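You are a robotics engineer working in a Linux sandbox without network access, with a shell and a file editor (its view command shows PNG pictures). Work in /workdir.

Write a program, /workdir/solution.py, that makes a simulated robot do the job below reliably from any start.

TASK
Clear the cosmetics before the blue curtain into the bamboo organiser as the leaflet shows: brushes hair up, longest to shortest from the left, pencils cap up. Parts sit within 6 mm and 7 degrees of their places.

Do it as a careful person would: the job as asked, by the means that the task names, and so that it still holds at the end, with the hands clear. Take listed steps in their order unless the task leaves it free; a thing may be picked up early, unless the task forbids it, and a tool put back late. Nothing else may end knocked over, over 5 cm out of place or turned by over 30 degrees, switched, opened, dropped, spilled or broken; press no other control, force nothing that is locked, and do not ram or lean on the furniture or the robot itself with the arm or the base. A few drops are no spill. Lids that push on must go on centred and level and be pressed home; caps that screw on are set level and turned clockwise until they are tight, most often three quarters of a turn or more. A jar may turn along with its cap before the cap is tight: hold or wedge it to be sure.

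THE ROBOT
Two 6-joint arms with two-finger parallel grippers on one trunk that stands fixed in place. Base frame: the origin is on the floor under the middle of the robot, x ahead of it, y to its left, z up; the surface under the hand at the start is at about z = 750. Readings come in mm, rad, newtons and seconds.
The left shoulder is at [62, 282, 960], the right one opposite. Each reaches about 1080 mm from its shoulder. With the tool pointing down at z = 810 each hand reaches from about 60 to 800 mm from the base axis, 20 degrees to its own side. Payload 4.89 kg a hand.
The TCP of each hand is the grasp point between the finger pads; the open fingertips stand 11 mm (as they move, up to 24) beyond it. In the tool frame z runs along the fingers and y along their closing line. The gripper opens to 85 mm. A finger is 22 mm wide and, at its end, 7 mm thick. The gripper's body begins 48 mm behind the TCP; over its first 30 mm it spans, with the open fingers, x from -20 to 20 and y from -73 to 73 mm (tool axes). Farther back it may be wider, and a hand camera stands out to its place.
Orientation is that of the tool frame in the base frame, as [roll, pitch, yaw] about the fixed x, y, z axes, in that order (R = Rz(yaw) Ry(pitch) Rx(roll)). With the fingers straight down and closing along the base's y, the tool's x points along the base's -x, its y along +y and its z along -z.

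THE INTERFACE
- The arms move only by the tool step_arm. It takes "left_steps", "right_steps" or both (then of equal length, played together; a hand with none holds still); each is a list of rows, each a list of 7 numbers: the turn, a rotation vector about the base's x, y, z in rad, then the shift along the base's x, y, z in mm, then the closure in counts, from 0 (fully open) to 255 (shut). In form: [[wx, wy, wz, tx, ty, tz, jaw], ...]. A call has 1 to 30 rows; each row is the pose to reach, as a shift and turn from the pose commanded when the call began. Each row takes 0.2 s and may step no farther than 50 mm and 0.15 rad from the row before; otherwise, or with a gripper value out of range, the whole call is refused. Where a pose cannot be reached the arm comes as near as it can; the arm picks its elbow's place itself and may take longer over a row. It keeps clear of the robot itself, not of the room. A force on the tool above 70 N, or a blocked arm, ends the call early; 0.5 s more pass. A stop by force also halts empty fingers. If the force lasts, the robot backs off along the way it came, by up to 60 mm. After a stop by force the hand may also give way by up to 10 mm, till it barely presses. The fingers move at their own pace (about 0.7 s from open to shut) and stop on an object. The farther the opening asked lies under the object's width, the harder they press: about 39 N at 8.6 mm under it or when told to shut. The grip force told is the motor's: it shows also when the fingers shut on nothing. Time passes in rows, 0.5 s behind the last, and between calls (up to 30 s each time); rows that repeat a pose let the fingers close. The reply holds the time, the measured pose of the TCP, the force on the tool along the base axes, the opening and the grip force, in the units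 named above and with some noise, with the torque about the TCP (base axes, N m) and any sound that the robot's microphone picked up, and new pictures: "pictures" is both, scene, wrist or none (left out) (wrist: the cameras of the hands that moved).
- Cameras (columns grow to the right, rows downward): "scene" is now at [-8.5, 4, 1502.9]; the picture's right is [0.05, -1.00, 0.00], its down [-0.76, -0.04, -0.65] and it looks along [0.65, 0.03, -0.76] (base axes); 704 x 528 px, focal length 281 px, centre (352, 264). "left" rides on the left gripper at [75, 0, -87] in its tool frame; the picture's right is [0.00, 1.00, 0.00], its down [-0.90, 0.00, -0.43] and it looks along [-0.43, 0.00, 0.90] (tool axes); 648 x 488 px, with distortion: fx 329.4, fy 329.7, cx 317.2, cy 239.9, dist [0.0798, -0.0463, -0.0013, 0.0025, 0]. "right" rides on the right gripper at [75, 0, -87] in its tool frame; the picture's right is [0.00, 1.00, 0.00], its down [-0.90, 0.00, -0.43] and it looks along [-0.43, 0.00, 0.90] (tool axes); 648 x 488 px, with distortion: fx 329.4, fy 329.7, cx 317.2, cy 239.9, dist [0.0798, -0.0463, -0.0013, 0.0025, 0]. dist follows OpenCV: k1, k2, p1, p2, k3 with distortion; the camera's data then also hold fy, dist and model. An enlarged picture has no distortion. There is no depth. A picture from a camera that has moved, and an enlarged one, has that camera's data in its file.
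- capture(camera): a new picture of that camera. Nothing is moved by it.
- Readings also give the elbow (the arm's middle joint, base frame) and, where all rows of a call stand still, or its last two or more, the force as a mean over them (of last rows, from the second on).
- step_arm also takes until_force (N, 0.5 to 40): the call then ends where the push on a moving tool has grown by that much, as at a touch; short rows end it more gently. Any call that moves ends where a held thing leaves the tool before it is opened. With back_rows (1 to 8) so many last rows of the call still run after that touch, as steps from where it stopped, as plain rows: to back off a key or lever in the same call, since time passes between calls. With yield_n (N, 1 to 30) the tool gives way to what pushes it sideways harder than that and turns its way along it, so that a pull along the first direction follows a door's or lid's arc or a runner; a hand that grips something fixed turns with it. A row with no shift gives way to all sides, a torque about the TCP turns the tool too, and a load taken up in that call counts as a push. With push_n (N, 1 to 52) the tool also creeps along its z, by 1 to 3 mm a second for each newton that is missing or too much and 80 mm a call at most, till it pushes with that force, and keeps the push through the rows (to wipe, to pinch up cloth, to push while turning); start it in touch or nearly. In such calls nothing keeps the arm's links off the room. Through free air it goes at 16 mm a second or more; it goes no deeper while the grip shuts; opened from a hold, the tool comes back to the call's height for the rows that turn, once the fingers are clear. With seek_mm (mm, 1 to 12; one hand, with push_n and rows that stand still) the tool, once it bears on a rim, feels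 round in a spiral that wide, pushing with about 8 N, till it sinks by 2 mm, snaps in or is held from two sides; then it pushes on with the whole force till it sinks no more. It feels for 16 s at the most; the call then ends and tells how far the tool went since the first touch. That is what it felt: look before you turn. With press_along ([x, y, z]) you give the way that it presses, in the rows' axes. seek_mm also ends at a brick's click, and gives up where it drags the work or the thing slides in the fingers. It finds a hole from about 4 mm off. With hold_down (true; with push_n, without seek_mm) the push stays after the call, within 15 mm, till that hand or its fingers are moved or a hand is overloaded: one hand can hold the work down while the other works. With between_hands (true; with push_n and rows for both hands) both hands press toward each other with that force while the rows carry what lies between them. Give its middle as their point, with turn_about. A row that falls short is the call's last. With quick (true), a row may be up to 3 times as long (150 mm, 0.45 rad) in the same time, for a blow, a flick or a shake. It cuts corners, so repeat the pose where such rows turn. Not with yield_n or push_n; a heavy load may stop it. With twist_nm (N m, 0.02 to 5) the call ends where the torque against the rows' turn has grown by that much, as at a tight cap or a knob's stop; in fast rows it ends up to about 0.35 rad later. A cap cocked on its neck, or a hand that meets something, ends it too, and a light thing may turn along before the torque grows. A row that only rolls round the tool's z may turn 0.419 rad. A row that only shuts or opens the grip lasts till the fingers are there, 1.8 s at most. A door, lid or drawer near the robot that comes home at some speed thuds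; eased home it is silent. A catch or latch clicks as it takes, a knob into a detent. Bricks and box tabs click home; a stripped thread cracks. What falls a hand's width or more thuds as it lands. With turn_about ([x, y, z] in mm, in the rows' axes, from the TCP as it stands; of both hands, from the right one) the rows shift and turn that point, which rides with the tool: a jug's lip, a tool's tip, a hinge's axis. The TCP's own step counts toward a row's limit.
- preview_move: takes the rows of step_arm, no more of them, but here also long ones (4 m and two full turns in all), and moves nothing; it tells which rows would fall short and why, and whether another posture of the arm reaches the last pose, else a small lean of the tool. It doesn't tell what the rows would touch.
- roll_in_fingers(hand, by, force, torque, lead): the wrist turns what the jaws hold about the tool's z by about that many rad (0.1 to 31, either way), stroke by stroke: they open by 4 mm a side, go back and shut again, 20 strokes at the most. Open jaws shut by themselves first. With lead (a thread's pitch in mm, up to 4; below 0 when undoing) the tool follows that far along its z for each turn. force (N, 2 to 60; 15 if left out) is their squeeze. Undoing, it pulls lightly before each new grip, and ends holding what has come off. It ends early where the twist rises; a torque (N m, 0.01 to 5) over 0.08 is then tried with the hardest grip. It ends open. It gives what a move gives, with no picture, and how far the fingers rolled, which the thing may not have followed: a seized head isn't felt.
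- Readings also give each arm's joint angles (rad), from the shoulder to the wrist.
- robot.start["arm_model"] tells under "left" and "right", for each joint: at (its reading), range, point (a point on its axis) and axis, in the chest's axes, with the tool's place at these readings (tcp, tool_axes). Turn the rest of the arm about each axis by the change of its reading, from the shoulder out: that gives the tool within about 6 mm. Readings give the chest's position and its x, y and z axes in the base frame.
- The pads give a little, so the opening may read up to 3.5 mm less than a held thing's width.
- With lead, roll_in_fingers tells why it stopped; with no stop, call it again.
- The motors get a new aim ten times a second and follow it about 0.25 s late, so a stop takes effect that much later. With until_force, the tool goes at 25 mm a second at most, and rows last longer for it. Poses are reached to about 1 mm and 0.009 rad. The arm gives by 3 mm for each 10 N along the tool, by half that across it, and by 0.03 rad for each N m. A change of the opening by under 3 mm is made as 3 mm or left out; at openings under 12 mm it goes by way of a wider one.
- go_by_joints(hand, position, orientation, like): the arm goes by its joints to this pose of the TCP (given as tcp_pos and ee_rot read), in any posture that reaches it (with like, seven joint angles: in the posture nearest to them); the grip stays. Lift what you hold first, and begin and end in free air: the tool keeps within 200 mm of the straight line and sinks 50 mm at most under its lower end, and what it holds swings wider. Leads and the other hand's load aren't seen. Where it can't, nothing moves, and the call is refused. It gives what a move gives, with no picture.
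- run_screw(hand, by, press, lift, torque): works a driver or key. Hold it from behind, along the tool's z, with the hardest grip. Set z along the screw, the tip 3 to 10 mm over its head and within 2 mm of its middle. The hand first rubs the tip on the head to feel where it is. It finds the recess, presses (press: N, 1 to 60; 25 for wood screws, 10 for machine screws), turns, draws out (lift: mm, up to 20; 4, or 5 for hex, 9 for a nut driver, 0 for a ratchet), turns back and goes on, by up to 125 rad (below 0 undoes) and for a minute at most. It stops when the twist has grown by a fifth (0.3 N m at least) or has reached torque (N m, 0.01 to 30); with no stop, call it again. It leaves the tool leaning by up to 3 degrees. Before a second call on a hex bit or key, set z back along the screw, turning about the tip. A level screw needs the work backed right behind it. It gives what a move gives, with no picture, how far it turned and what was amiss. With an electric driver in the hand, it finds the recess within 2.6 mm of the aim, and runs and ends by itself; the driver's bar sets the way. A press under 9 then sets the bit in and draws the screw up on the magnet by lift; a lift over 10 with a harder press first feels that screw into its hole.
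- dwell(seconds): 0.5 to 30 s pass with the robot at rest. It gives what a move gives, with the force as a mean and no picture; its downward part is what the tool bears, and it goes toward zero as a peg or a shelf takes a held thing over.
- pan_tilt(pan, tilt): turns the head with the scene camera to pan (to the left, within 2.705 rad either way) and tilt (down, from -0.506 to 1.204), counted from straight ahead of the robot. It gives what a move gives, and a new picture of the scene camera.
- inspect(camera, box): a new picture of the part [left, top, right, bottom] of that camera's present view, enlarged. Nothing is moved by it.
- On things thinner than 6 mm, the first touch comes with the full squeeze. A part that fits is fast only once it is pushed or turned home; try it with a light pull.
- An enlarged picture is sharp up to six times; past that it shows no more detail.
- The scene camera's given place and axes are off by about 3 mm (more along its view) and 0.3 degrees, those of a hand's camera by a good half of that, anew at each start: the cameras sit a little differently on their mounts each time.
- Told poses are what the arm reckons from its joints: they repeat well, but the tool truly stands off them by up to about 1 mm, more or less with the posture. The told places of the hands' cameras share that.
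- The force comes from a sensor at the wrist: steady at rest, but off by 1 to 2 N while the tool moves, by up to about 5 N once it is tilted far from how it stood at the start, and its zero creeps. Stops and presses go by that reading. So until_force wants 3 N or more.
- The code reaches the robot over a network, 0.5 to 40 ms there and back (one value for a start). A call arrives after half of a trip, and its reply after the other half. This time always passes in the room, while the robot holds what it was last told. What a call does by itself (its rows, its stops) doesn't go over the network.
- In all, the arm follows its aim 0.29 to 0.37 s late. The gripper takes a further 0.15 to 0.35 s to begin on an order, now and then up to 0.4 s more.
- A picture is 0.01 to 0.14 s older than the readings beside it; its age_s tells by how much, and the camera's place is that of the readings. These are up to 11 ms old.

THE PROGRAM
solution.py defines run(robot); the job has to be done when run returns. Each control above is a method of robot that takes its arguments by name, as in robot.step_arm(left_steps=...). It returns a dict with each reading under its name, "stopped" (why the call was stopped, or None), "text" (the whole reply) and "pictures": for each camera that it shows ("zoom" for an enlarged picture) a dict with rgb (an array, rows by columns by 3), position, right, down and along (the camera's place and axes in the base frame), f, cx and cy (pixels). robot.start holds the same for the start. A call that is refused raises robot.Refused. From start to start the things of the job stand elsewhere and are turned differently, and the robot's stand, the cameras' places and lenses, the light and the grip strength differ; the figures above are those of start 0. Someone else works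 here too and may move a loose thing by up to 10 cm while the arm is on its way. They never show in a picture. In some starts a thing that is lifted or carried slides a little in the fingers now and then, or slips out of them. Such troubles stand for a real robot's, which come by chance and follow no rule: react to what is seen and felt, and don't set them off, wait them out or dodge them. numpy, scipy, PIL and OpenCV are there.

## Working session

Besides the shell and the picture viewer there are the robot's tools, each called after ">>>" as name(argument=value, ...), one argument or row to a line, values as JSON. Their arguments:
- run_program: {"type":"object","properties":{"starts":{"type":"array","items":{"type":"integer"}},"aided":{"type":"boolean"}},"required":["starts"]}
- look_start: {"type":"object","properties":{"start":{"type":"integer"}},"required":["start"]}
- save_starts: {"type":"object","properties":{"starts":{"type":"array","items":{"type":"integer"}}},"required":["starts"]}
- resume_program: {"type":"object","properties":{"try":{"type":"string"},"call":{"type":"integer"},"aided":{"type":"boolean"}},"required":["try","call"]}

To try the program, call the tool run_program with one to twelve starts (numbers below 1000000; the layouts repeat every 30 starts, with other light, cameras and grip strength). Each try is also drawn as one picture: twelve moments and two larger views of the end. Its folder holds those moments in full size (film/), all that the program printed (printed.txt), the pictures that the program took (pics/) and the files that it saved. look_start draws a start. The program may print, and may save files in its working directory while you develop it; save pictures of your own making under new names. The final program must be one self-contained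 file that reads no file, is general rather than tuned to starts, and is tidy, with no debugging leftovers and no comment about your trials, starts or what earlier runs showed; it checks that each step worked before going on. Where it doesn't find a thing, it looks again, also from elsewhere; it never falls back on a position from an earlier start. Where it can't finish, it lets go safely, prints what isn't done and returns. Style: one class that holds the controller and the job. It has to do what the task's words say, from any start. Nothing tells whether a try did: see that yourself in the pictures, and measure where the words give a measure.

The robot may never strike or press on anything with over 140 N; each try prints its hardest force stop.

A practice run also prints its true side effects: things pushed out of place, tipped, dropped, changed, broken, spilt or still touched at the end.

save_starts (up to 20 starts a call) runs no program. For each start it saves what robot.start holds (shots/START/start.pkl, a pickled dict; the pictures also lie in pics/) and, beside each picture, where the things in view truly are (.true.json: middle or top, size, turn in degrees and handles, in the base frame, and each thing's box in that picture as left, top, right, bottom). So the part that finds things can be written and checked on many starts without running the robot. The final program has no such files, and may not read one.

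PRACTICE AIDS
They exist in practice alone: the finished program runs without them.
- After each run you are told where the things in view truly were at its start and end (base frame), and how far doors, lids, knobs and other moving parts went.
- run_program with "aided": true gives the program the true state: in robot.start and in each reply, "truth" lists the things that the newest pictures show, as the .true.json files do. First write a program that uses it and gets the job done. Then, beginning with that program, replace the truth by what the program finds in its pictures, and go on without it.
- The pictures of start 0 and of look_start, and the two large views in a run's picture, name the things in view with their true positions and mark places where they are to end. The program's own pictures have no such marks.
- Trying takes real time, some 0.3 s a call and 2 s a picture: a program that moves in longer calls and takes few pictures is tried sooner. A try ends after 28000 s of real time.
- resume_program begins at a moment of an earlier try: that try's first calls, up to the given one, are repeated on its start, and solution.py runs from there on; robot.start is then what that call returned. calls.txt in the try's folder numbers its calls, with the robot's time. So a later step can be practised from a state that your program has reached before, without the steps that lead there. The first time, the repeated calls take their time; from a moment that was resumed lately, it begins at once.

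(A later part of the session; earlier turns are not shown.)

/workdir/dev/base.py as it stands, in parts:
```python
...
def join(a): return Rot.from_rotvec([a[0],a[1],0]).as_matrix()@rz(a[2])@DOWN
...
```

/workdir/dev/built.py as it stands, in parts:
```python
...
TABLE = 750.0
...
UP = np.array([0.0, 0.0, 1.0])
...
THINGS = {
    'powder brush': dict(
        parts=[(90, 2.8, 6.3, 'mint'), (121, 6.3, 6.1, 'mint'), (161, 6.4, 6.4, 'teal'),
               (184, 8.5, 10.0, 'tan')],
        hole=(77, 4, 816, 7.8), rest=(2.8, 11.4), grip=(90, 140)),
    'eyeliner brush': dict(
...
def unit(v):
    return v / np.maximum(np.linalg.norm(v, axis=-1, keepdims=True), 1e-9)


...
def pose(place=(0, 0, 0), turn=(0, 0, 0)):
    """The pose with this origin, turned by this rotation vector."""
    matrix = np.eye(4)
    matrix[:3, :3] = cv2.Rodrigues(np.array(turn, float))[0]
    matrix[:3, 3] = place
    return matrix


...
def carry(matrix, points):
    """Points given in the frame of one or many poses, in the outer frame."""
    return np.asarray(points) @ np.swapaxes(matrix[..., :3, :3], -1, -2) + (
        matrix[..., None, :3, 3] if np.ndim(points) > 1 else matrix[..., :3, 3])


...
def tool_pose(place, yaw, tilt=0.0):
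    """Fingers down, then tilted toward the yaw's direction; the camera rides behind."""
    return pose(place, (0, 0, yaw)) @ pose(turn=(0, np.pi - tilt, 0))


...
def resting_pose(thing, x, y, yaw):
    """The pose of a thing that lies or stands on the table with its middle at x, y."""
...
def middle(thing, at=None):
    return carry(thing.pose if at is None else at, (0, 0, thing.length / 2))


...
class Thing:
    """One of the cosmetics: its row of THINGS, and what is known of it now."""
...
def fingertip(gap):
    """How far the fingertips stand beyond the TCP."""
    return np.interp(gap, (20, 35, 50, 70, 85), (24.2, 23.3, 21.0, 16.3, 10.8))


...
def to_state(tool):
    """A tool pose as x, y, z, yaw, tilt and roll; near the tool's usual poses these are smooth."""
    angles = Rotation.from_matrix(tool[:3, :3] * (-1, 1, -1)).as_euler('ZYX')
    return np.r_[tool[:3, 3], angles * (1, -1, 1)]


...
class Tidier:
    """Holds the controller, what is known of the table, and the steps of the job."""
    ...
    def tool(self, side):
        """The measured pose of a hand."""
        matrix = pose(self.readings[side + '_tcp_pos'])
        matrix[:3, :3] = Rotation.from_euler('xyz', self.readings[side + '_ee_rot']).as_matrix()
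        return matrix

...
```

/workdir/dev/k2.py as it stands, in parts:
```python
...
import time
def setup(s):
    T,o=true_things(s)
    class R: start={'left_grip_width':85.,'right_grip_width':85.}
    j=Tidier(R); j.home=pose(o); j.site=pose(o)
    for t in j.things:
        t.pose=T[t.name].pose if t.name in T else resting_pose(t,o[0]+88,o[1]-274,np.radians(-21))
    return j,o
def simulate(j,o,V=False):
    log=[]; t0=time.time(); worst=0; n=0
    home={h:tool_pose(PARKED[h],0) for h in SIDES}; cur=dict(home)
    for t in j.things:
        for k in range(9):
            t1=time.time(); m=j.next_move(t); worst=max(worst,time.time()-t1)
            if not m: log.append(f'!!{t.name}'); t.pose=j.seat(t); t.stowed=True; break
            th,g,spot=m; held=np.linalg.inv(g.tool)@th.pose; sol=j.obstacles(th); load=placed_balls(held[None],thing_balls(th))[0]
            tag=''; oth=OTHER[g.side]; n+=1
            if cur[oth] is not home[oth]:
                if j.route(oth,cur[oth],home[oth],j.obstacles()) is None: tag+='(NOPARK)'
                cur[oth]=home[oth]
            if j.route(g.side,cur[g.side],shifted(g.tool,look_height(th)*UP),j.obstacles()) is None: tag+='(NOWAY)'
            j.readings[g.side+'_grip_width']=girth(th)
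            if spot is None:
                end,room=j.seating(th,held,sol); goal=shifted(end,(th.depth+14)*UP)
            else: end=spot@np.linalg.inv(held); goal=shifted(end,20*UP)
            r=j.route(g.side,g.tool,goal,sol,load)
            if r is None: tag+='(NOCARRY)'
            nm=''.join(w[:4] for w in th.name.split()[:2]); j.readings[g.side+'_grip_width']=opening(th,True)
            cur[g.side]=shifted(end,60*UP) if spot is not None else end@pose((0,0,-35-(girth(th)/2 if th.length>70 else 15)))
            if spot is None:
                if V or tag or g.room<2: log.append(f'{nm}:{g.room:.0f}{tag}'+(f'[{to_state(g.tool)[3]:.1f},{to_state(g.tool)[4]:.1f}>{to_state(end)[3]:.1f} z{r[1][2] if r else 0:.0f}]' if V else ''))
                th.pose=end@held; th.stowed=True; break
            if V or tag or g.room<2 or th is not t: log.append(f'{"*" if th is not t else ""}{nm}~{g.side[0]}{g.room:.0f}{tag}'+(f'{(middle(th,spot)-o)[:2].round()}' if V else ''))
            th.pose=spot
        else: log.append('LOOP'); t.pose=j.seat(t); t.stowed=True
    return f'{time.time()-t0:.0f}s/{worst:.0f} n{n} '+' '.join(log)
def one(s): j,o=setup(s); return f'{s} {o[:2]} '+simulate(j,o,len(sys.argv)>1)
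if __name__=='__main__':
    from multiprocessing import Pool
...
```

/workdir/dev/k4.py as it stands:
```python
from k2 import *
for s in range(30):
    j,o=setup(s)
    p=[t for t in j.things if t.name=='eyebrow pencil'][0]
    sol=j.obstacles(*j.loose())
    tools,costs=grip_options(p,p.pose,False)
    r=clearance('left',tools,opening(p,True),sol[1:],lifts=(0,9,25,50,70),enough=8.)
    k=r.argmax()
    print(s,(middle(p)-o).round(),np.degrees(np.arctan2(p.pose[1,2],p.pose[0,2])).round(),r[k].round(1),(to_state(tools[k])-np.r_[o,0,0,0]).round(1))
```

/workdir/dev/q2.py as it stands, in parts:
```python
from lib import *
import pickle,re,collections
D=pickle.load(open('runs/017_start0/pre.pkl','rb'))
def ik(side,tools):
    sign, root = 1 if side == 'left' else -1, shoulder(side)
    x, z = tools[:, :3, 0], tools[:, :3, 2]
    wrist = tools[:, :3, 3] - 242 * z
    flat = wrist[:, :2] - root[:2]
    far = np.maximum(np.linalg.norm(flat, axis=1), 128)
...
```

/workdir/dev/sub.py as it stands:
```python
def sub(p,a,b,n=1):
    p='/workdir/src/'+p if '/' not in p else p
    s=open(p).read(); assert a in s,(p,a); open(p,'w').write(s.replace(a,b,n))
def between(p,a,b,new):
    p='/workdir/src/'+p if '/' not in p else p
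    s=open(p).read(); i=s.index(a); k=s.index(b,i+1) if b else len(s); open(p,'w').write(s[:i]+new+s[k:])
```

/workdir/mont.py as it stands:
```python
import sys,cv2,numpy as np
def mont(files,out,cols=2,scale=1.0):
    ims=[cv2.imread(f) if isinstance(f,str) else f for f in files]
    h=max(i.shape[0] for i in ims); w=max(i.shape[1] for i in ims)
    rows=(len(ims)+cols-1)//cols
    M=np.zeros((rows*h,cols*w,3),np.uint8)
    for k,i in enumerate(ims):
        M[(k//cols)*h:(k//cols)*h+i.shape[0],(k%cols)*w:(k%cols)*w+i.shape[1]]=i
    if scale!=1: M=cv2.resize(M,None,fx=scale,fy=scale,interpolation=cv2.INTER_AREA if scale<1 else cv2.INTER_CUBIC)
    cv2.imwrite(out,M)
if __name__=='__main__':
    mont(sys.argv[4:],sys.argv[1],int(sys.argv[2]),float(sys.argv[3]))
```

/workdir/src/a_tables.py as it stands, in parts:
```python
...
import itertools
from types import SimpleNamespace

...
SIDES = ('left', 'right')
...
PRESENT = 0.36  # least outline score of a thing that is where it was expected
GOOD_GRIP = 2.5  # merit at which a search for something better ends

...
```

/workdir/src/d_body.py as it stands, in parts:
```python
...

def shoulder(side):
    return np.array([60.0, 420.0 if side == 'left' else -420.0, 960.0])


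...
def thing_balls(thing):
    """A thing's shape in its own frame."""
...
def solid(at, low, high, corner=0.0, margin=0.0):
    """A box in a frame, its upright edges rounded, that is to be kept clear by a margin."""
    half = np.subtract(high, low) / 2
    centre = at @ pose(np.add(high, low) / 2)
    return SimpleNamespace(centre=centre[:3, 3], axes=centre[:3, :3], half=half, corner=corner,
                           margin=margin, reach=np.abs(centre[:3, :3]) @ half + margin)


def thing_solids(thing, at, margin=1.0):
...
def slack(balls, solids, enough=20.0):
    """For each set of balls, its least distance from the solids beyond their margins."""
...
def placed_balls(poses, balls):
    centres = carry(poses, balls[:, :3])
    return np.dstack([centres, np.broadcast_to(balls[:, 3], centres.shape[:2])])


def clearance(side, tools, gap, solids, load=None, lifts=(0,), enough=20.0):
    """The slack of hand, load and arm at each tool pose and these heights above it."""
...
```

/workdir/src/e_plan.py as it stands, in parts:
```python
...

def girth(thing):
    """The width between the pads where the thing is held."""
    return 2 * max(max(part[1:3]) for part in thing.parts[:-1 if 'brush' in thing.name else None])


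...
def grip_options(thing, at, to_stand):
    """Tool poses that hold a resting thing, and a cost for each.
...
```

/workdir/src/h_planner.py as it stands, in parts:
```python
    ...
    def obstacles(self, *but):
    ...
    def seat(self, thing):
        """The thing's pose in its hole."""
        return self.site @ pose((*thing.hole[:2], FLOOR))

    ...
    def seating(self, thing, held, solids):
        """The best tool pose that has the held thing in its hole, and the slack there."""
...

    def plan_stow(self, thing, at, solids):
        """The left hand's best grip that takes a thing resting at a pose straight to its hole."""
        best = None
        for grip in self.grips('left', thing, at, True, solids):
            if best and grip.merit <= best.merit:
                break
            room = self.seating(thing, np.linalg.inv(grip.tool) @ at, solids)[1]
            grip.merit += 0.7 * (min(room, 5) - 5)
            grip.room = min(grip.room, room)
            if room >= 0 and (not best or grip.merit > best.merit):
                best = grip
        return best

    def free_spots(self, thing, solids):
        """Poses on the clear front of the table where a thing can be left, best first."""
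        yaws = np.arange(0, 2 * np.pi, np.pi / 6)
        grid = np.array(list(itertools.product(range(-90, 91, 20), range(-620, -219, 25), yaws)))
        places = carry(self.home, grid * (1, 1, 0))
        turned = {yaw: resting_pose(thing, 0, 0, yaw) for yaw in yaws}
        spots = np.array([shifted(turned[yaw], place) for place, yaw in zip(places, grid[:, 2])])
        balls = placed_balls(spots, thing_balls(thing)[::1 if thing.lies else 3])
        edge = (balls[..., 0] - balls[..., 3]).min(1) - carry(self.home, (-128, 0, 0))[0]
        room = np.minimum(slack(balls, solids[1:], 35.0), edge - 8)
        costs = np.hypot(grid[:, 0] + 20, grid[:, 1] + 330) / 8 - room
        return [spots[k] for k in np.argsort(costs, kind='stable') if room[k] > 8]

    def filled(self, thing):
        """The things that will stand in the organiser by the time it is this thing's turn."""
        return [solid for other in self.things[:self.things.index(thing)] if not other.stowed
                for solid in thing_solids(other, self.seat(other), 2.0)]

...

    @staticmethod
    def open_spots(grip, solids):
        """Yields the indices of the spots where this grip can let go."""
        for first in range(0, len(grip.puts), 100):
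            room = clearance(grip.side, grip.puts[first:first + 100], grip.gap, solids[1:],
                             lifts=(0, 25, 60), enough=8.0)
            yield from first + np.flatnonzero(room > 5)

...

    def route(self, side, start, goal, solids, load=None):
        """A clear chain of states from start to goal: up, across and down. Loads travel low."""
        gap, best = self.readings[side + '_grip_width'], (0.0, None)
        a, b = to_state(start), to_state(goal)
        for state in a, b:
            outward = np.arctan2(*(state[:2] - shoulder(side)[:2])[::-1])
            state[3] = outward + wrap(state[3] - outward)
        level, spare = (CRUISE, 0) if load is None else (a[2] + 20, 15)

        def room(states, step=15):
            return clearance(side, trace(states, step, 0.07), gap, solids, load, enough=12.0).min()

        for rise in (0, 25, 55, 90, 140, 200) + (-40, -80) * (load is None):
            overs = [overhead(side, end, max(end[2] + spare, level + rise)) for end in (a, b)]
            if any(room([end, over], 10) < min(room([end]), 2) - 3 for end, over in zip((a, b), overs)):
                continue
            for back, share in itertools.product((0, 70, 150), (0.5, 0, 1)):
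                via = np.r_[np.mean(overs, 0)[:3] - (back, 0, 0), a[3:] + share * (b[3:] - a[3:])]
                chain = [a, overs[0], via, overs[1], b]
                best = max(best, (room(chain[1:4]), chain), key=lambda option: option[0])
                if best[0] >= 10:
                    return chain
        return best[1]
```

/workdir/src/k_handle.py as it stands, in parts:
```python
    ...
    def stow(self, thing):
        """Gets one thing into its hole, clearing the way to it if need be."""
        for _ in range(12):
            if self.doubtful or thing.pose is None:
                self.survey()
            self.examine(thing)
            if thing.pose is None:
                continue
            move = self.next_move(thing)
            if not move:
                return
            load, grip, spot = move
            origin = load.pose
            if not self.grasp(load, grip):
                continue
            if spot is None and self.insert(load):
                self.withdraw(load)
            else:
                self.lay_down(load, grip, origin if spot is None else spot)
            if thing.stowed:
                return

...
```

```bash
cd /workdir && grep -n -i "eyebrow pencil" runs/016_start0/log.txt | head -20; grep -n PLAN runs/016_start0/log.txt | cut -c1-200
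```

```text
7:  32   47.7    fit_resting eyebrow pencil (8, True) d [-0.  -0.5  0.7] score 0.79 share 1.00 true-est [ 3.  -1.2  0.3] tilt 90 yaw 65.0
8:  33   47.7    fit_resting eyebrow pencil (1.5, False) d [-0.   0.1  0.1] score 0.56 share 1.00 true-est [ 3.1 -1.2  0.3] tilt 90 yaw 65.0
9:  33   47.7    cap_evidence eyebrow pencil 1.838
284: 315  511.2 PLAN eyebrow pencil -> None 1.3s
48:  64   69.1 PLAN powder brush -> ('powder brush', 'left', 'room 8.0 gap 23', array([ 600.2, -129.6,  777.2,  -88.7,  -28.5,    0. ]), None) 0.0s
64:  84  106.7 PLAN eyeliner brush -> ('eyeliner brush', 'left', 'room 6.3 gap 16', array([565.5, 116. , 777.2, 137.5, -28.5,   0. ]), None) 0.0s
80: 104  144.2 PLAN eyebrow brush -> ('lip liner', 'left', 'room 8.0 gap 18', array([531.7, -12.4, 774.9,  -0.7,   0. ,   0. ]), array([511. ,  44.8, 754.2])) 0.2s
91: 119  169.7 PLAN eyebrow brush -> ('foundation bottle', 'left', 'room 8.0 gap 48', array([690.9, -17.6, 792. , -82.9,  -0. ,   0. ]), array([531. , -30.2, 782. ])) 0.3s
96: 122  176.6 PLAN eyebrow brush -> ('foundation bottle', 'left', 'room 8.0 gap 48', array([687.8,  -4.3, 792. , -74.5,  -0. ,   0. ]), array([531. , -30.2, 782. ])) 0.1s
105: 135  197.5 PLAN eyebrow brush -> ('eyebrow brush', 'left', 'room 7.0 gap 21', array([660.8,  19.7, 774.9,   5.2,   0. ,  -0. ]), array([ 611. , -105.2,  755.6])) 0.1s
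116: 150  225.9 PLAN eyebrow brush -> ('eyebrow brush', 'left', 'room 7.8 gap 21', array([ 611. , -110.9,  777.2,  -89.5,  -20.5,    0. ]), None) 0.0s
126: 162  239.8 PLAN eyebrow brush -> ('eyebrow brush', 'left', 'room 6.1 gap 21', array([ 609.9, -110.6,  777.2,  -89.5,  -28.5,    0. ]), None) 0.0s
141: 181  275.7 PLAN blush brush -> ('blush brush', 'left', 'room 5.6 gap 25', array([ 668.6, -322.3,  777.1,  -15.5,   17.1,    0. ]), array([ 611. , -105.2,  757. ])) 0.1s
144: 181  275.7 PLAN blush brush -> ('blush brush', 'left', 'room 5.6 gap 25', array([ 668.6, -322.3,  777.1,  -15.5,   17.1,    0. ]), array([ 611. , -105.2,  757. ])) 0.1s
147: 181  275.7 PLAN blush brush -> ('blush brush', 'left', 'room 5.6 gap 25', array([ 668.6, -322.3,  777.1,  -15.5,   17.1,    0. ]), array([ 611. , -105.2,  757. ])) 0.1s
150: 181  275.7 PLAN blush brush -> ('blush brush', 'left', 'room 5.6 gap 25', array([ 668.6, -322.3,  777.1,  -15.5,   17.1,    0. ]), array([ 611. , -105.2,  757. ])) 0.1s
153: 181  275.7 PLAN blush brush -> ('blush brush', 'left', 'room 5.6 gap 25', array([ 668.6, -322.3,  777.1,  -15.5,   17.1,    0. ]), array([ 611. , -105.2,  757. ])) 0.1s
156: 181  275.7 PLAN blush brush -> ('blush brush', 'left', 'room 5.6 gap 25', array([ 668.6, -322.3,  777.1,  -15.5,   17.1,    0. ]), array([ 611. , -105.2,  757. ])) 0.1s
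159: 181  275.7 PLAN blush brush -> ('blush brush', 'left', 'room 5.6 gap 25', array([ 668.6, -322.3,  777.1,  -15.5,   17.1,    0. ]), array([ 611. , -105.2,  757. ])) 0.1s
162: 181  275.7 PLAN blush brush -> ('blush brush', 'left', 'room 5.6 gap 25', array([ 668.6, -322.3,  777.1,  -15.5,   17.1,    0. ]), array([ 611. , -105.2,  757. ])) 0.1s
165: 181  275.7 PLAN blush brush -> ('blush brush', 'left', 'room 5.6 gap 25', array([ 668.6, -322.3,  777.1,  -15.5,   17.1,    0. ]), array([ 611. , -105.2,  757. ])) 0.1s
168: 181  275.7 PLAN blush brush -> ('blush brush', 'left', 'room 5.6 gap 25', array([ 668.6, -322.3,  777.1,  -15.5,   17.1,    0. ]), array([ 611. , -105.2,  757. ])) 0.1s
171: 181  275.7 PLAN blush brush -> ('blush brush', 'left', 'room 5.6 gap 25', array([ 668.6, -322.3,  777.1,  -15.5,   17.1,    0. ]), array([ 611. , -105.2,  757. ])) 0.1s
174: 181  275.7 PLAN blush brush -> ('blush brush', 'left', 'room 5.6 gap 25', array([ 668.6, -322.3,  777.1,  -15.5,   17.1,    0. ]), array([ 611. , -105.2,  757. ])) 0.1s
177: 181  275.7 PLAN lip brush -> ('lip brush', 'left', 'room 8.0 gap 17', array([ 583.2, -261.3,  774.9,  -27.4,    0. ,    0. ]), array([611. , -80.2, 753.4])) 0.1s
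188: 196  304.5 PLAN lip brush -> ('lip brush', 'left', 'room 8.0 gap 17', array([611. , -97.7, 777.2, -89.5, -28.5,   0. ]), None) 0.0s
204: 215  337.4 PLAN eyeshadow brush -> ('eyeshadow brush', 'left', 'room 8.0 gap 20', array([662.9,  90. , 774.9, -22.3,   0. ,   0. ]), array([551. , 119.8, 754.8])) 0.1s
215: 230  361.8 PLAN eyeshadow brush -> ('eyeshadow brush', 'left', 'room 7.3 gap 20', array([574.2, 106.4, 777.2, -29.8, -28.5,   0. ]), None) 0.0s
231: 248  392.6 PLAN lip balm -> ('lip balm', 'left', 'room 8.0 gap 24', array([602.9,  35.9, 774.9,  10.3,   0. ,  -0. ]), array([571. ,  44.8, 757. ])) 0.0s
242: 263  417.9 PLAN lip balm -> ('lip balm', 'left', 'room 8.0 gap 24', array([587. ,  72.5, 777.2,  59.7, -28.5,   0. ]), None) 0.0s
257: 281  448.6 PLAN eyeliner pen -> ('eyeliner pen', 'left', 'room 8.0 gap 18', array([ 512.3, -129.4,  774.9,  -27.2,    0. ,    0. ]), array([591. ,  44.8, 754.2])) 0.1s
268: 296  476.8 PLAN eyeliner pen -> ('eyeliner pen', 'left', 'room 7.3 gap 18', array([615.8,  59.1, 777.2,  29.8, -20.5,  -0. ]), None) 0.0s
284: 315  511.2 PLAN eyebrow pencil -> None 1.3s
285: 315  511.2 PLAN lip liner -> ('lip liner', 'left', 'room 8.0 gap 18', array([525. ,  69.1, 777.2,  59.7, -28.5,   0. ]), None) 0.0s
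301: 333  544.5 PLAN toner bottle -> ('toner bottle', 'left', 'room 6.4 gap 65', array([ 509.5, -397.6,  849. ,    0. ,   59.8,    0. ]), None) 0.0s
303: 334  549.1 PLAN toner bottle -> ('toner bottle', 'left', 'room 6.4 gap 65', array([ 509.5, -397.6,  849. ,    0. ,   59.8,    0. ]), None) 0.0s
305: 335  551.0 PLAN toner bottle -> ('toner bottle', 'left', 'room 6.4 gap 65', array([ 509.5, -397.6,  849. ,    0. ,   59.8,    0. ]), None) 0.0s
307: 336  551.8 PLAN toner bottle -> ('toner bottle', 'left', 'room 6.4 gap 65', array([ 509.5, -397.6,  849. ,    0. ,   59.8,    0. ]), None) 0.0s
309: 337  552.7 PLAN toner bottle -> ('toner bottle', 'left', 'room 6.4 gap 65', array([ 509.5, -397.6,  849. ,    0. ,   59.8,    0. ]), None) 0.0s
311: 338  553.5 PLAN toner bottle -> ('toner bottle', 'left', 'room 6.4 gap 65', array([ 509.5, -397.6,  849. ,    0. ,   59.8,    0. ]), None) 0.0s
313: 339  554.4 PLAN toner bottle -> ('toner bottle', 'left', 'room 6.4 gap 65', array([ 509.5, -397.6,  849. ,    0. ,   59.8,    0. ]), None) 0.0s
315: 340  555.2 PLAN toner bottle -> ('toner bottle', 'left', 'room 6.4 gap 65', array([ 509.5, -397.6,  849. ,    0. ,   59.8,    0. ]), None) 0.0s
317: 341  556.0 PLAN toner bottle -> ('toner bottle', 'left', 'room 6.4 gap 65', array([ 509.5, -397.6,  849. ,    0. ,   59.8,    0. ]), None) 0.0s
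319: 342  556.9 PLAN toner bottle -> ('toner bottle', 'left', 'room 6.4 gap 65', array([ 509.5, -397.6,  849. ,    0. ,   59.8,    0. ]), None) 0.0s
321: 343  557.7 PLAN toner bottle -> ('toner bottle', 'left', 'room 6.4 gap 65', array([ 509.5, -397.6,  849. ,    0. ,   59.8,    0. ]), None) 0.0s
323: 344  558.5 PLAN toner bottle -> ('toner bottle', 'left', 'room 6.4 gap 65', array([ 509.5, -397.6,  849. ,    0. ,   59.8,    0. ]), None) 0.0s
325: 345  559.4 PLAN lotion pump bottle -> ('lotion pump bottle', 'left', 'room 8.0 gap 64', array([ 717.1, -414.3,  841. ,  -39.8,   59.8,    0. ]), array([531. ,  44.8, 832.5])) 0.1s
334: 358  584.2 PLAN lotion pump bottle -> ('lotion pump bottle', 'left', 'room 6.4 gap 64', array([531. ,  39.6, 841. ,  89.5,  59.8,   0. ]), None) 0.0s
```

```bash
cd /workdir/dev && export OMP_NUM_THREADS=1 OPENBLAS_NUM_THREADS=1 && cat > e1.py <<'E'
from sub import *
between('e_plan.py','    tools, costs = [], []','    else:\n        tall','''    tools, costs = [], []
    low, high = thing.grip
    if thing.lies:
        way = np.arctan2(at[1, 2], at[0, 2])
        if to_stand:
            best = low + 4
            choices = itertools.product(np.arange(low, high + 1, 4), [way], (-0.5, -0.36, -0.66), [0])
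        else:
            best = 0.54 * thing.length
            span = (9, thing.length - 9) if thing.seam else (0.26 * thing.length, high + 6)
            choices = itertools.product(np.linspace(*span, 11), (way, way + np.pi), (0, -0.3, 0.3),
                                        (0, -0.15, 0.15) if thing.seam else [0])
        for s, yaw, tilt, roll in choices:
            point = carry(at, (0, 0, s))
            corner = 11 * abs(np.sin(tilt)) + 15 * abs(roll)  # the fingertips' lowest corner
            depth = min(16, (point[2] - TABLE - 0.7 - corner) / np.cos(tilt))
            if depth > 0.4 or not roll:
                tools.append(tool_pose(point, yaw, tilt) @ pose(turn=(roll, 0, 0))
                             @ pose((0, 0, depth - fingertip(girth(thing)))))
                costs.append(0.06 * abs(s - best) + 5 * abs(tilt + 0.5 * to_stand) + 20 * abs(roll))
''')
E
python3 e1.py; python3 k4.py | awk '{print}' | cut -c1-120; python3 - <<'E'
from k2 import *
for n in THINGS:
    t=Thing(n)
    if t.lies:
        at=resting_pose(t,0,0,0)
        for ts in (True,False):
            T,c=grip_options(t,at,ts)
            d=[(np.linalg.inv(x)@at) for x in T]
            # depth of axis inside the fingertip
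            dep=[fingertip(girth(t))-(h[:3,3]+h[:3,2]*(-h[0,3]/h[0,2]))[2] for h in d]
            print(n,ts,len(T),sorted(set(np.round(dep,1).tolist()))[:6])
E
```

```text
0 [  72. -200.  755.] 155.0 2.5 [  99.6 -216.6  776.9   -0.4   -0.     0.2]
1 [  70. -203.  755.] 148.0 8.0 [  95.4 -222.8  776.9   -0.6   -0.     0.1]
2 [  90. -202.  755.] 154.0 8.0 [ 117.3 -219.   776.9   -0.5   -0.     0.2]
3 [  81. -206.  755.] 148.0 8.0 [ 108.1 -223.   774.9   -0.6    0.     0. ]
4 [  70. -203.  755.] 148.0 8.0 [  95.4 -222.8  776.9   -0.6   -0.     0.1]
5 [  70. -203.  755.] 148.0 8.0 [  95.4 -222.8  776.9   -0.6   -0.     0.1]
6 [ 139. -186.  755.] 176.0 8.0 [ 157.6 -187.3  777.1   -0.1    0.3    0. ]
7 [ 110. -196.  755.] 164.0 8.0 [ 133.7 -206.3  776.9   -0.3   -0.     0.1]
8 [  70. -203.  755.] 148.0 8.0 [  95.4 -222.8  776.9   -0.6   -0.     0.1]
9 [ 105. -201.  755.] 152.0 8.0 [ 133.3 -216.   774.9   -0.5    0.     0. ]
10 [  70. -203.  755.] 148.0 8.0 [  95.4 -222.8  776.9    2.6   -0.    -0.1]
11 [  70. -203.  755.] 148.0 8.0 [  95.4 -222.8  776.9   -0.6   -0.     0.1]
12 [ 101. -202.  755.] 159.0 8.0 [ 129.7 -216.6  776.9   -0.4    0.     0.1]
13 [  93. -200.  755.] 160.0 7.1 [ 115.9 -211.9  776.9   -0.3    0.     0.2]
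14 [  92. -199.  755.] 173.0 5.4 [ 123.4 -206.2  776.9   -0.1   -0.     0.2]
15 [  69. -205.  755.] 148.0 8.0 [  94.4 -224.8  776.9    2.6   -0.    -0.1]
16 [  83. -207.  755.] 158.0 8.0 [ 111.4 -222.1  776.9   -0.4   -0.     0.2]
17 [  83. -201.  755.] 153.0 8.0 [ 110.  -218.5  776.9   -0.5   -0.     0.2]
18 [  70. -202.  755.] 150.0 6.8 [  96.  -220.9  776.9   -0.5    0.     0.2]
19 [  70. -203.  755.] 148.0 8.0 [  95.4 -222.8  776.9    2.6   -0.    -0.1]
20 [ 103. -204.  755.] 172.0 8.0 [ 127.9 -210.9  776.9   -0.1   -0.     0.1]
21 [ 106. -203.  755.] 155.0 8.0 [ 133.6 -219.6  776.9   -0.4   -0.     0.2]
22 [ 101. -209.  755.] 167.0 8.0 [ 119.  -216.6  776.9   -0.2    0.     0.1]
23 [  70. -203.  755.] 148.0 8.0 [  95.4 -222.8  776.9    2.6   -0.    -0.1]
24 [  70. -203.  755.] 148.0 8.0 [  95.4 -222.8  776.9   -0.6   -0.     0.1]
25 [ 119. -196.  755.] 162.0 8.0 [ 142.9 -203.8  777.1   -0.3    0.3    0. ]
26 [  70. -203.  755.] 148.0 8.0 [  95.4 -222.8  776.9   -0.6   -0.     0.1]
27 [  70. -203.  755.] 148.0 8.0 [  95.4 -222.8  776.9    2.6   -0.    -0.1]
28 [ 104. -199.  755.] 162.0 8.0 [ 133.4 -212.1  776.9   -0.3   -0.     0.1]
29 [  70. -203.  755.] 148.0 8.0 [  95.4 -222.8  776.9   -0.6   -0.     0.1]
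powder brush True 39 [-0.6, -0.3, -0.1, 0.2, 0.4, 0.6]
powder brush False 66 [1.1, 1.6, 2.1, 2.6, 3.1, 3.5]
eyeliner brush True 45 [-6.2, -6.1, -6.0, -5.9, -5.8, -5.7]
eyeliner brush False 66 [-1.9, -1.8, -1.7, -1.5, -1.4, -1.3]
eyebrow brush True 27 [-2.3, -0.4, 1.1]
eyebrow brush False 66 [1.7, 4.9]
blush brush True 27 [-0.6, -0.5, -0.4, -0.3, 1.1, 1.2]
blush brush False 66 [2.8, 2.9, 3.0, 3.1, 3.2, 3.3]
lip brush True 36 [-5.1, -5.0, -4.9, -4.8, -2.9, -2.8]
lip brush False 66 [-0.8, -0.7, -0.6, -0.5, -0.4, -0.3]
eyeshadow brush True 24 [-3.3, -1.3, 0.2]
eyeshadow brush False 66 [0.9, 4.1]
lip balm True 9 [-0.6, 1.2, 2.6]
lip balm False 198 [0.8, 3.2, 4.1, 6.3]
eyeliner pen True 24 [-4.1, -2.0, -0.4]
eyeliner pen False 110 [0.3, 1.2, 3.5]
eyebrow pencil True 12 [-3.5, -1.5, 0.1]
eyebrow pencil False 110 [0.8, 1.7, 4.0]
lip liner True 15 [-4.1, -2.0, -0.4]
lip liner False 110 [0.3, 1.2, 3.5]
```

```bash
cd /workdir/dev && export OMP_NUM_THREADS=1 OPENBLAS_NUM_THREADS=1 && cat > e1.py <<'E'
from sub import *
between('e_plan.py','            choices = itertools.product(np.arange(low, high + 1, 4)','    else:\n        tall','''            choices = itertools.product(np.arange(low, high + 1, 4), [way],
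                                        ((-0.5, 0), (-0.36, 0), (-0.66, 0)))
        else:
            best = 0.54 * thing.length
            span = (9, thing.length - 9) if thing.seam else (0.26 * thing.length, high + 6)
            leans = [(0, 0), (-0.3, 0), (0.3, 0)] + [(0, -0.15), (0, 0.15)] * (thing.rest[0] > 4)
            choices = itertools.product(np.linspace(*span, 13), (way, way + np.pi), leans)
        for s, yaw, (tilt, roll) in choices:
            point = carry(at, (0, 0, s))
            corner = 11 * abs(np.sin(tilt)) + 15 * abs(roll)  # of the fingertips, under their middle
            depth = min(16, (point[2] - TABLE - 0.7 - corner) / np.cos(tilt))
            tools.append(tool_pose(point, yaw, tilt) @ pose(turn=(roll, 0, 0))
                         @ pose((0, 0, depth - fingertip(girth(thing)))))
            costs.append(0.06 * abs(s - best) + 5 * abs(tilt + 0.5 * to_stand) + 20 * abs(roll))
''')
sub('d_body.py','''def shoulder(side):''','''def hand_solids(tool, gap):
    """The room that the fingers and the gripper's body take up."""
    return [solid(tool, (-14, -gap / 2 - 14, -20), (14, gap / 2 + 14, 25)),
            solid(tool, (-20, -75, -90), (20, 75, -25)), solid(tool, (-55, -45, -300), (99, 45, -80))]


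def shoulder(side):''')
between('h_planner.py','    def plan_stow(','    def free_spots','''    def plan_stow(self, thing, at, solids):
        """The left hand's best move that takes a thing resting at a pose straight to its hole."""
        best = None
        for grip in self.grips('left', thing, at, True, solids):
            if best and grip.merit <= best.merit:
                break
            room = self.seating(thing, np.linalg.inv(grip.tool) @ at, solids)[1]
            merit = grip.merit + 0.7 * (min(room, 5) - 5) - 6 * (min(grip.room, room) < SNUG)
            if room >= 0 and (not best or merit > best.merit):
                best = Move(thing, grip, None, min(grip.room, room), merit)
        return best

''')
between('h_planner.py','    def filled(','    @staticmethod','''    def obstacles_then(self, thing):
        """The obstacles as they will be when it is this thing's turn."""
        earlier = [other for other in self.things[:self.things.index(thing)] if not other.stowed]
        return self.obstacles(thing, *earlier) + [
            part for other in earlier for part in thing_solids(other, self.seat(other), 2.0)]

    def ferry_grips(self, thing, solids):
        """The grips of both hands for carrying a thing as it rests, best first."""
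        grips = [grip for side in SIDES for grip in self.grips(side, thing, thing.pose, False, solids)]
        return sorted(grips, key=lambda grip: (grip.room < SNUG, -grip.merit - 2 * (grip.side == 'left')))

    def plan_ferry(self, thing, spared=()):
        """A move to a spot, clear of the spared room, from where the left hand can stow the thing."""
        solids, later, onward, best = self.obstacles(thing), self.obstacles_then(thing), {}, None
        grips = self.ferry_grips(thing, solids)
        spots = self.free_spots(thing, solids + list(spared)) if grips else []
        for grip in grips[:40] if spots else []:
            puts = np.array(spots) @ np.linalg.inv(thing.pose) @ grip.tool
            for k in self.open_spots(grip, puts, solids):
                key = np.round(spots[k] if thing.lies or thing.turns else spots[k][:, 3], 2).tobytes()
                if key not in onward and len(onward) < 150:
                    onward[key] = self.plan_stow(thing, spots[k], later)
                then = onward.get(key)
                if then and (not best or then.merit + grip.merit > best.merit):
                    best = Move(thing, grip, spots[k], min(grip.room, then.room), then.merit + grip.merit)
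                if then and then.merit > GOOD_GRIP:
                    return best
        return best

''')
between('h_planner.py','    def open_spots','    def route(','''    def open_spots(grip, puts, solids):
        """Yields the indices of the tool poses at which this grip can let go."""
        for first in range(0, len(puts), 100):
            room = clearance(grip.side, puts[first:first + 100], grip.gap, solids[1:],
                             lifts=(0, 25, 60), enough=8.0)
            yield from first + np.flatnonzero(room > 5)

    def easy_grip(self, thing, solids):
        return next((grip for grip in self.ferry_grips(thing, solids) if grip.room >= SNUG), None)

    def plan_clearing(self, thing):
        """The next move that gets a thing to a free spot: it, or first what is in its way."""
        ferry = self.plan_ferry(thing)
        if ferry and ferry.grip.room >= SNUG:
            return ferry
        loose = [other for other in self.loose() if other is not thing]
        loose.sort(key=lambda other: slack(placed_balls(thing.pose[None], thing_balls(thing)),
                                           thing_solids(other, other.pose), 150.0)[0])
        stuck = []
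        for group in (group for count in range(1, 5) for group in itertools.combinations(loose[:5], count)):
            grip = set(group) - set(stuck) and self.easy_grip(thing, self.obstacles(thing, *group))
            for other in (other for other in group if other not in stuck) if grip else ():
                aside = self.plan_ferry(other, hand_solids(grip.tool, grip.gap))
                if aside and aside.grip.room >= SNUG:
                    return aside
                stuck.append(other)
        return ferry

    def next_move(self, thing):
        """What to lift next so that this thing gets stowed, or None."""
        direct = self.plan_stow(thing, thing.pose, self.obstacles(thing))
        if not direct or direct.room < SNUG:
            move = self.plan_clearing(thing)
            if not direct or move and (move.thing is not thing or move.room > direct.room + 1):
                return move
        fixed = self.obstacles(*self.loose())
        filled = fixed + thing_solids(thing, self.seat(thing), 2.0)
        for other in self.loose():  # none may be shut in once this thing stands in its hole
            if (other is not thing and np.linalg.norm(middle(other) - self.seat(thing)[:3, 3]) < 250
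                    and not self.easy_grip(other, filled) and self.ferry_grips(other, fixed)):
                return self.plan_clearing(other) or direct
        return direct

''')
sub('a_tables.py','GOOD_GRIP =','SNUG = 2.0  # slack under which a grip is taken only for want of a better one\nGOOD_GRIP =')
sub('a_tables.py','from types import','from collections import namedtuple\nfrom types import')
sub('e_plan.py','''def girth(thing):''','''Move = namedtuple('Move', 'thing grip spot room merit')  # without a spot, it goes to the hole


def girth(thing):''')
sub('k_handle.py','load, grip, spot = move','load, grip, spot = move[:3]')
sub('/workdir/dev/k2.py','th,g,spot=m;','th,g,spot=m[:3];')
sub('/workdir/dev/k2.py','''def setup(s):''','''import pickle
FAILS=[]
_r=Tidier.route
def route(s,side,a,b,sol,load=None):
    o=_r(s,side,a,b,sol,load); FAILS.append((o is None,side,a,b,sol,load,s.readings[side+'_grip_width'])); return o
Tidier.route=route
def setup(s):''')
sub('/workdir/dev/k2.py','''def one(s): j,o=setup(s); return f'{s} {o[:2]} '+simulate(j,o,len(sys.argv)>1)''','''def one(s):
    j,o=setup(s); FAILS.clear(); r=f'{s} {o[:2]} '+simulate(j,o,len(sys.argv)>1); pickle.dump((o,FAILS),open(f'/workdir/dev/routes/{s}.pkl','wb')); return r''')
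E
mkdir -p routes; python3 e1.py; time python3 k2.py | cut -c1-330
```

```text
0 [562. 365.] 4s/0 n24 eyelpen~l8(NOWAY) lotipump~l8(NOCARRY) lotipump:8(NOWAY)
1 [662. 315.] 7s/2 n26 *lotipump~l8 lotipump:8(NOWAY)(NOCARRY)
2 [712. 265.] 5s/0 n29 
3 [651. 418.] 4s/0 n25 *lotipump~l8 tonebott~r8(NOWAY) tonebott:8(NOCARRY)
4 [612. 265.] 4s/0 n25 tonebott:8(NOWAY) lotipump~r8(NOCARRY)
5 [662. 315.] 4s/0 n26 *lotipump~r7(NOCARRY) tonebott~r2(NOWAY)
6 [712. 415.] 3s/0 n24 lotipump~l8(NOCARRY) lotipump:8(NOWAY)
7 [612. 365.] 3s/0 n25 
8 [612. 365.] 3s/0 n22 
9 [662. 465.] 4s/1 n22 !!toner bottle
10 [662. 365.] 4s/0 n26 lotipump~r8(NOCARRY)
11 [612. 315.] 4s/1 n27 lotipump:8(NOCARRY)
12 [562. 365.] 4s/0 n22 eyelpen:8(NOWAY)
13 [512. 315.] 4s/0 n23 eyelpen:8(NOWAY) eyebpenc~r7(NOPARK) tonebott:8(NOWAY) lotipump~l8(NOCARRY) lotipump:8(NOWAY)
14 [612. 315.] 4s/0 n25 lotipump:8(NOWAY)(NOCARRY)
15 [563. 417.] 4s/0 n23 eyelpen:8(NOWAY) lotipump:8(NOWAY)(NOCARRY)
16 [657. 417.] 3s/1 n22 *lotipump~l8 lotipump:8(NOWAY)(NOCARRY)
17 [662. 465.] 3s/0 n24 
18 [562. 265.] 6s/1 n27 tonebott~r5(NOCARRY) lotipump~l8(NOCARRY) lotipump:8(NOWAY)
19 [712. 365.] 7s/3 n25 tonebott~r7(NOCARRY) lotipump:8(NOWAY)(NOCARRY)
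20 [562. 365.] 4s/0 n22 eyelpen:8(NOWAY)
21 [662. 365.] 6s/0 n25 *lotipump~r8 tonebott:8(NOCARRY) lotipump:8(NOWAY)(NOCARRY)
22 [562. 315.] 8s/2 n25 tonebott:8(NOWAY) lotipump~l8(NOCARRY) lotipump:8(NOWAY)
23 [662. 365.] 3s/0 n24 lotipump~l8(NOCARRY) lotipump:8(NOWAY)
24 [512. 265.] 7s/1 n26 *facepowd~l8 eyelpen~l8(NOWAY) tonebott:8(NOWAY) lotipump~l8(NOWAY)
25 [512. 415.] 64s/8 n31 eyelbrus:6(NOWAY) *lipbrus~l7 *lipline~l8 *lipline~l8 *lipline~l8 *lipline~l8 *lipline~l8 *lipline~l8 *lipline~l8 *lipline~l8 *lipline~l8 LOOP lotipump:8(NOWAY)(NOCARRY)
26 [712. 315.] 3s/0 n27 
27 [512. 415.] 62s/7 n29 eyelbrus:6(NOWAY) *lipline~l8 *lipline~l8 *lipline~l8 *lipline~l8 *lipline~l8 *lipline~l8 *lipline~l8 *lipline~l8 *lipline~l8 LOOP tonebott:8(NOWAY) facecrea:5(NOWAY)
28 [712. 315.] 6s/1 n27 *lotipump~r8
29 [612. 315.] 4s/0 n27 lotipump:8(NOCARRY)
real	2m8.433s
user	3m59.647s
sys	0m2.021s
```

```bash
cd /workdir/dev && export OMP_NUM_THREADS=1 OPENBLAS_NUM_THREADS=1 && cat > k5.py <<'E'
from lib import *
import pickle
def why(side,tool):
    sign, root = 1 if side == 'left' else -1, shoulder(side); tools=tool[None]
    x, z = tools[:, :3, 0], tools[:, :3, 2]
    wrist = tools[:, :3, 3] - 242 * z
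    flat = wrist[:, :2] - root[:2]
    far = np.maximum(np.linalg.norm(flat, axis=1), 128)
    azimuth = np.arctan2(flat[:, 1], flat[:, 0]) + sign * np.arcsin(127 / far)
    out = np.column_stack([np.cos(azimuth), np.sin(azimuth), 0 * azimuth])
    across = np.cross(UP, out); link = unit(np.cross(z, across)); knee = wrist - 100 * link
    ahead, high = ((knee - root) * out).sum(1), knee[:, 2] - root[2]
    return f'ah{ahead[0]:.0f} sp{np.hypot(ahead,high)[0]:.0f} az{sign*azimuth[0]:.2f} sw{sign*(z*across).sum():.2f} xl{np.arccos((x*link).sum()):.2f}'
if __name__=='__main__':
  for s in range(30):
    o,F=pickle.load(open(f'routes/{s}.pkl','rb'))
    for bad,side,a,b,sol,load,gap in F:
        if bad:
            f=lambda t: ' '.join(f'{v:.0f}' for v in to_state(t)[:3])+' '+' '.join(f'{v:.1f}' for v in to_state(t)[3:5])
            print(s,side[0],'L' if load is not None else '-',f(a),why(side,a),f'{clearance(side,a,gap,sol,load)[0]:.0f}','>',f(b),why(side,b),f'{clearance(side,b,gap,sol,load)[0]:.0f}')
E
python3 k5.py
```

```text
0 l - 531 360 847 0.0 1.1 ah184 sp202 az0.27 sw-0.23 xl3.01 -99 > 512 -128 845 -0.5 -0.0 ah599 sp612 az-0.70 sw0.00 xl2.98 20
0 l L 718 -415 841 -0.7 1.0 ah799 sp804 az-0.80 sw0.09 xl3.09 0 > 530 40 861 1.2 1.0 ah605 sp610 az-0.79 sw0.79 xl0.84 20
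0 l - 530 40 901 1.2 1.0 ah605 sp617 az-0.79 sw0.79 xl0.84 -3 > 527 48 940 -0.5 1.3 ah318 sp320 az-0.42 sw-0.10 xl3.11 20
1 l - 677 405 884 0.9 1.0 ah426 sp427 az-0.10 sw0.72 xl2.51 20 > 652 64 940 1.6 1.2 ah773 sp787 az-0.63 sw0.77 xl0.41 20
1 l L 652 64 840 1.6 1.2 ah773 sp775 az-0.63 sw0.77 xl0.41 0 > 709 376 894 0.5 1.3 ah423 sp431 az-0.07 sw0.53 xl2.93 6
3 r - 400 -560 1100 0.0 -0.0 ah245 sp454 az0.74 sw-0.00 xl2.40 20 > 825 -374 949 -0.3 1.0 ah514 sp514 az0.02 sw0.28 xl2.97 1
3 l L 700 68 849 1.4 1.0 ah731 sp734 az-0.59 sw0.79 xl0.84 -0 > 700 548 903 0.9 1.0 ah430 sp430 az0.19 sw0.55 xl2.76 8
4 l - 628 70 847 1.4 1.1 ah683 sp687 az-0.65 sw0.78 xl0.76 20 > 565 -466 949 -0.3 1.0 ah801 sp801 az-1.06 sw0.57 xl2.73 7
4 r L 738 -480 841 0.0 1.0 ah401 sp410 az0.40 sw-0.34 xl2.93 0 > 584 -50 861 -1.9 1.0 ah753 sp760 az-0.61 sw0.51 xl0.35 20
5 r L 826 -389 841 0.0 1.0 ah492 sp499 az0.17 sw-0.15 xl3.05 0 > 632 0 861 -1.6 1.0 ah774 sp780 az-0.68 sw0.67 xl0.55 20
5 r - 632 0 901 -1.6 1.0 ah774 sp786 az-0.68 sw0.67 xl0.55 11 > 840 -485 949 -0.3 1.0 ah519 sp519 az0.21 sw0.12 xl3.07 3
6 l L 685 -310 841 -0.2 1.0 ah740 sp744 az-0.87 sw0.56 xl2.75 0 > 683 90 861 1.7 1.0 ah768 sp774 az-0.54 sw0.68 xl0.55 20
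6 l - 683 90 901 1.7 1.0 ah768 sp780 az-0.54 sw0.68 xl0.55 4 > 679 100 940 -1.0 1.2 ah447 sp448 az0.01 sw-0.83 xl2.63 20
10 r L 833 -341 841 -0.2 1.0 ah513 sp520 az0.02 sw0.13 xl3.06 0 > 630 50 861 -1.3 1.1 ah754 sp759 az-0.77 sw0.77 xl0.77 20
11 l L 582 -11 840 1.6 1.2 ah788 sp790 az-0.75 sw0.69 xl0.33 0 > 659 376 894 0.5 1.3 ah374 sp383 az-0.08 sw0.54 xl2.93 6
12 l - 531 360 847 -0.0 1.1 ah184 sp202 az0.27 sw-0.23 xl3.01 -99 > 546 -166 847 2.9 -0.5 ah569 sp572 az-0.79 sw0.25 xl0.49 20
13 l - 485 310 856 0.0 0.9 ah164 sp167 az0.07 sw-0.06 xl3.10 -99 > 457 -120 847 1.9 -0.5 ah456 sp460 az-0.64 sw-0.28 xl0.57 20
13 l - 481 260 847 0.0 1.1 ah181 sp200 az-0.15 sw0.13 xl3.07 -99 > 400 540 1120 0.0 -0.0 ah237 sp467 az0.70 sw-0.00 xl2.44 20
13 l - 528 120 847 1.4 1.1 ah580 sp584 az-0.68 sw0.77 xl0.72 20 > 612 -437 949 -0.5 1.0 ah776 sp776 az-0.96 sw0.37 xl2.91 7
13 l L 471 -422 841 -0.7 1.0 ah687 sp692 az-1.06 sw0.31 xl2.96 0 > 481 -10 861 1.4 1.0 ah669 sp676 az-0.85 sw0.67 xl0.54 20
13 l - 481 -10 901 1.4 1.0 ah669 sp683 az-0.85 sw0.67 xl0.54 4 > 479 -0 940 -1.0 1.2 ah312 sp314 az-0.28 sw-0.66 xl2.85 20
14 l - 580 -0 901 -1.2 1.0 ah411 sp411 az-0.20 sw-0.74 xl2.46 -2 > 582 -11 940 1.6 1.2 ah788 sp802 az-0.75 sw0.69 xl0.33 20
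14 l L 582 -11 840 1.6 1.2 ah788 sp790 az-0.75 sw0.69 xl0.33 0 > 659 376 894 0.5 1.3 ah374 sp383 az-0.08 sw0.54 xl2.93 6
15 l - 532 412 847 0.0 1.1 ah174 sp193 az0.48 sw-0.41 xl2.90 -99 > 511 -10 847 2.3 -0.5 ah402 sp406 az-0.49 sw-0.16 xl0.31 20
15 l - 532 102 901 -1.4 1.0 ah337 sp339 az0.04 sw-0.86 xl1.81 2 > 533 91 940 1.6 1.2 ah675 sp690 az-0.69 sw0.73 xl0.36 20
15 l L 533 91 840 1.6 1.2 ah675 sp676 az-0.69 sw0.73 xl0.36 0 > 610 478 894 0.5 1.3 ah299 sp311 az0.21 sw0.30 xl3.04 6
16 l - 671 508 884 0.8 1.0 ah397 sp399 az0.13 sw0.57 xl2.74 20 > 627 91 940 1.6 1.2 ah736 sp750 az-0.62 sw0.77 xl0.42 20
16 l L 627 91 840 1.6 1.2 ah736 sp737 az-0.62 sw0.77 xl0.42 0 > 704 478 894 0.5 1.3 ah397 sp406 az0.16 sw0.34 xl3.02 6
18 r L 735 -488 849 -0.5 1.0 ah427 sp433 az0.19 sw0.29 xl2.97 0 > 552 -50 869 -1.6 1.0 ah687 sp694 az-0.70 sw0.66 xl0.52 20
18 l L 553 -477 841 -0.5 1.0 ah787 sp791 az-1.05 sw0.43 xl2.86 -0 > 511 -85 861 1.4 1.0 ah745 sp751 az-0.89 sw0.66 xl0.53 20
18 l - 511 -85 901 1.4 1.0 ah745 sp757 az-0.89 sw0.66 xl0.53 2 > 507 -77 940 -0.5 1.3 ah406 sp408 az-0.71 sw0.18 xl3.08 20
19 r L 795 -384 849 -1.9 1.0 ah752 sp755 az-0.13 sw0.77 xl0.76 0 > 679 41 869 0.9 1.0 ah502 sp504 az-0.31 sw-0.50 xl2.81 20
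19 l - 660 75 901 -1.1 1.1 ah440 sp440 az-0.06 sw-0.76 xl2.42 -4 > 662 64 940 1.6 1.2 ah780 sp793 az-0.62 sw0.77 xl0.42 20
19 l L 662 64 840 1.6 1.2 ah780 sp782 az-0.62 sw0.77 xl0.42 0 > 759 426 894 0.5 1.3 ah461 sp468 az0.04 sw0.44 xl2.98 6
20 l - 531 360 847 0.0 1.1 ah184 sp202 az0.27 sw-0.23 xl3.01 -99 > 547 -163 847 2.8 -0.5 ah562 sp565 az-0.77 sw0.21 xl0.41 20
21 l L 671 15 849 1.4 1.0 ah752 sp756 az-0.66 sw0.77 xl0.75 0 > 711 495 903 0.9 1.1 ah444 sp444 az0.08 sw0.62 xl2.67 8
21 l - 677 455 884 0.9 1.1 ah415 sp416 az0.00 sw0.66 xl2.61 20 > 632 89 940 1.6 1.2 ah741 sp754 az-0.62 sw0.77 xl0.42 20
21 l L 632 89 840 1.6 1.2 ah741 sp742 az-0.62 sw0.77 xl0.42 -0 > 709 426 894 0.5 1.3 ah410 sp419 az0.04 sw0.44 xl2.98 6
22 l - 588 120 847 1.6 1.1 ah655 sp660 az-0.60 sw0.73 xl0.61 17 > 635 -411 949 -0.7 1.0 ah749 sp750 az-0.88 sw0.15 xl3.05 7
22 l L 511 -433 841 -0.9 1.0 ah700 sp705 az-0.98 sw0.09 xl3.09 0 > 550 -60 861 1.2 1.0 ah698 sp703 az-0.86 sw0.78 xl0.78 20
22 l - 550 -60 901 1.2 1.0 ah698 sp708 az-0.86 sw0.78 xl0.78 4 > 552 -49 940 -1.6 1.2 ah449 sp449 az-0.22 sw-0.93 xl2.19 20
23 l L 618 -363 841 -0.3 1.0 ah731 sp735 az-0.94 sw0.48 xl2.82 0 > 633 40 861 1.8 1.1 ah779 sp785 az-0.61 sw0.59 xl0.44 20
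23 l - 633 40 901 1.8 1.1 ah779 sp792 az-0.61 sw0.59 xl0.44 -2 > 626 45 940 0.0 1.2 ah451 sp452 az-0.58 sw0.52 xl2.94 20
24 l - 481 260 847 0.0 1.1 ah182 sp201 az-0.15 sw0.13 xl3.07 -99 > 502 -262 845 -0.6 0.0 ah703 sp714 az-0.84 sw0.00 xl2.90 20
24 l - 538 67 850 1.6 1.2 ah690 sp693 az-0.71 sw0.71 xl0.39 20 > 492 -490 949 -0.9 1.0 ah745 sp746 az-1.04 sw0.14 xl3.06 7
24 l - 530 352 884 0.9 1.0 ah314 sp314 az-0.29 sw0.82 xl2.18 -99 > 616 -459 941 -0.5 1.0 ah797 sp797 az-0.97 sw0.38 xl2.91 9
25 l - 534 419 883 -0.0 1.0 ah179 sp182 az0.49 sw-0.40 xl2.87 -99 > 508 167 847 2.5 -0.5 ah289 sp295 az-0.15 sw-0.23 xl0.44 20
25 l - 480 100 901 -1.3 1.0 ah266 sp267 az0.02 sw-0.83 xl2.09 -1 > 482 89 940 1.6 1.2 ah646 sp662 az-0.74 sw0.70 xl0.33 20
25 l L 482 89 840 1.6 1.2 ah646 sp647 az-0.74 sw0.70 xl0.33 -0 > 559 476 894 0.5 1.3 ah246 sp260 az0.24 sw0.27 xl3.05 6
27 l - 534 419 883 0.0 1.0 ah179 sp182 az0.49 sw-0.40 xl2.87 -99 > 508 167 847 2.5 -0.5 ah289 sp295 az-0.15 sw-0.23 xl0.44 20
27 l - 486 247 838 0.5 1.2 ah283 sp306 az-0.54 sw0.82 xl2.58 -99 > 677 -313 949 -0.3 1.0 ah718 sp719 az-0.84 sw0.41 xl2.88 7
27 l - 507 454 864 0.4 1.2 ah177 sp211 az0.30 sw0.11 xl3.10 -99 > 645 -20 860 0.9 -0.0 ah621 sp637 az-0.47 sw0.00 xl1.80 20
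29 l L 582 -11 840 1.6 1.2 ah788 sp790 az-0.75 sw0.69 xl0.33 0 > 659 376 894 0.5 1.3 ah374 sp383 az-0.08 sw0.54 xl2.93 6
```

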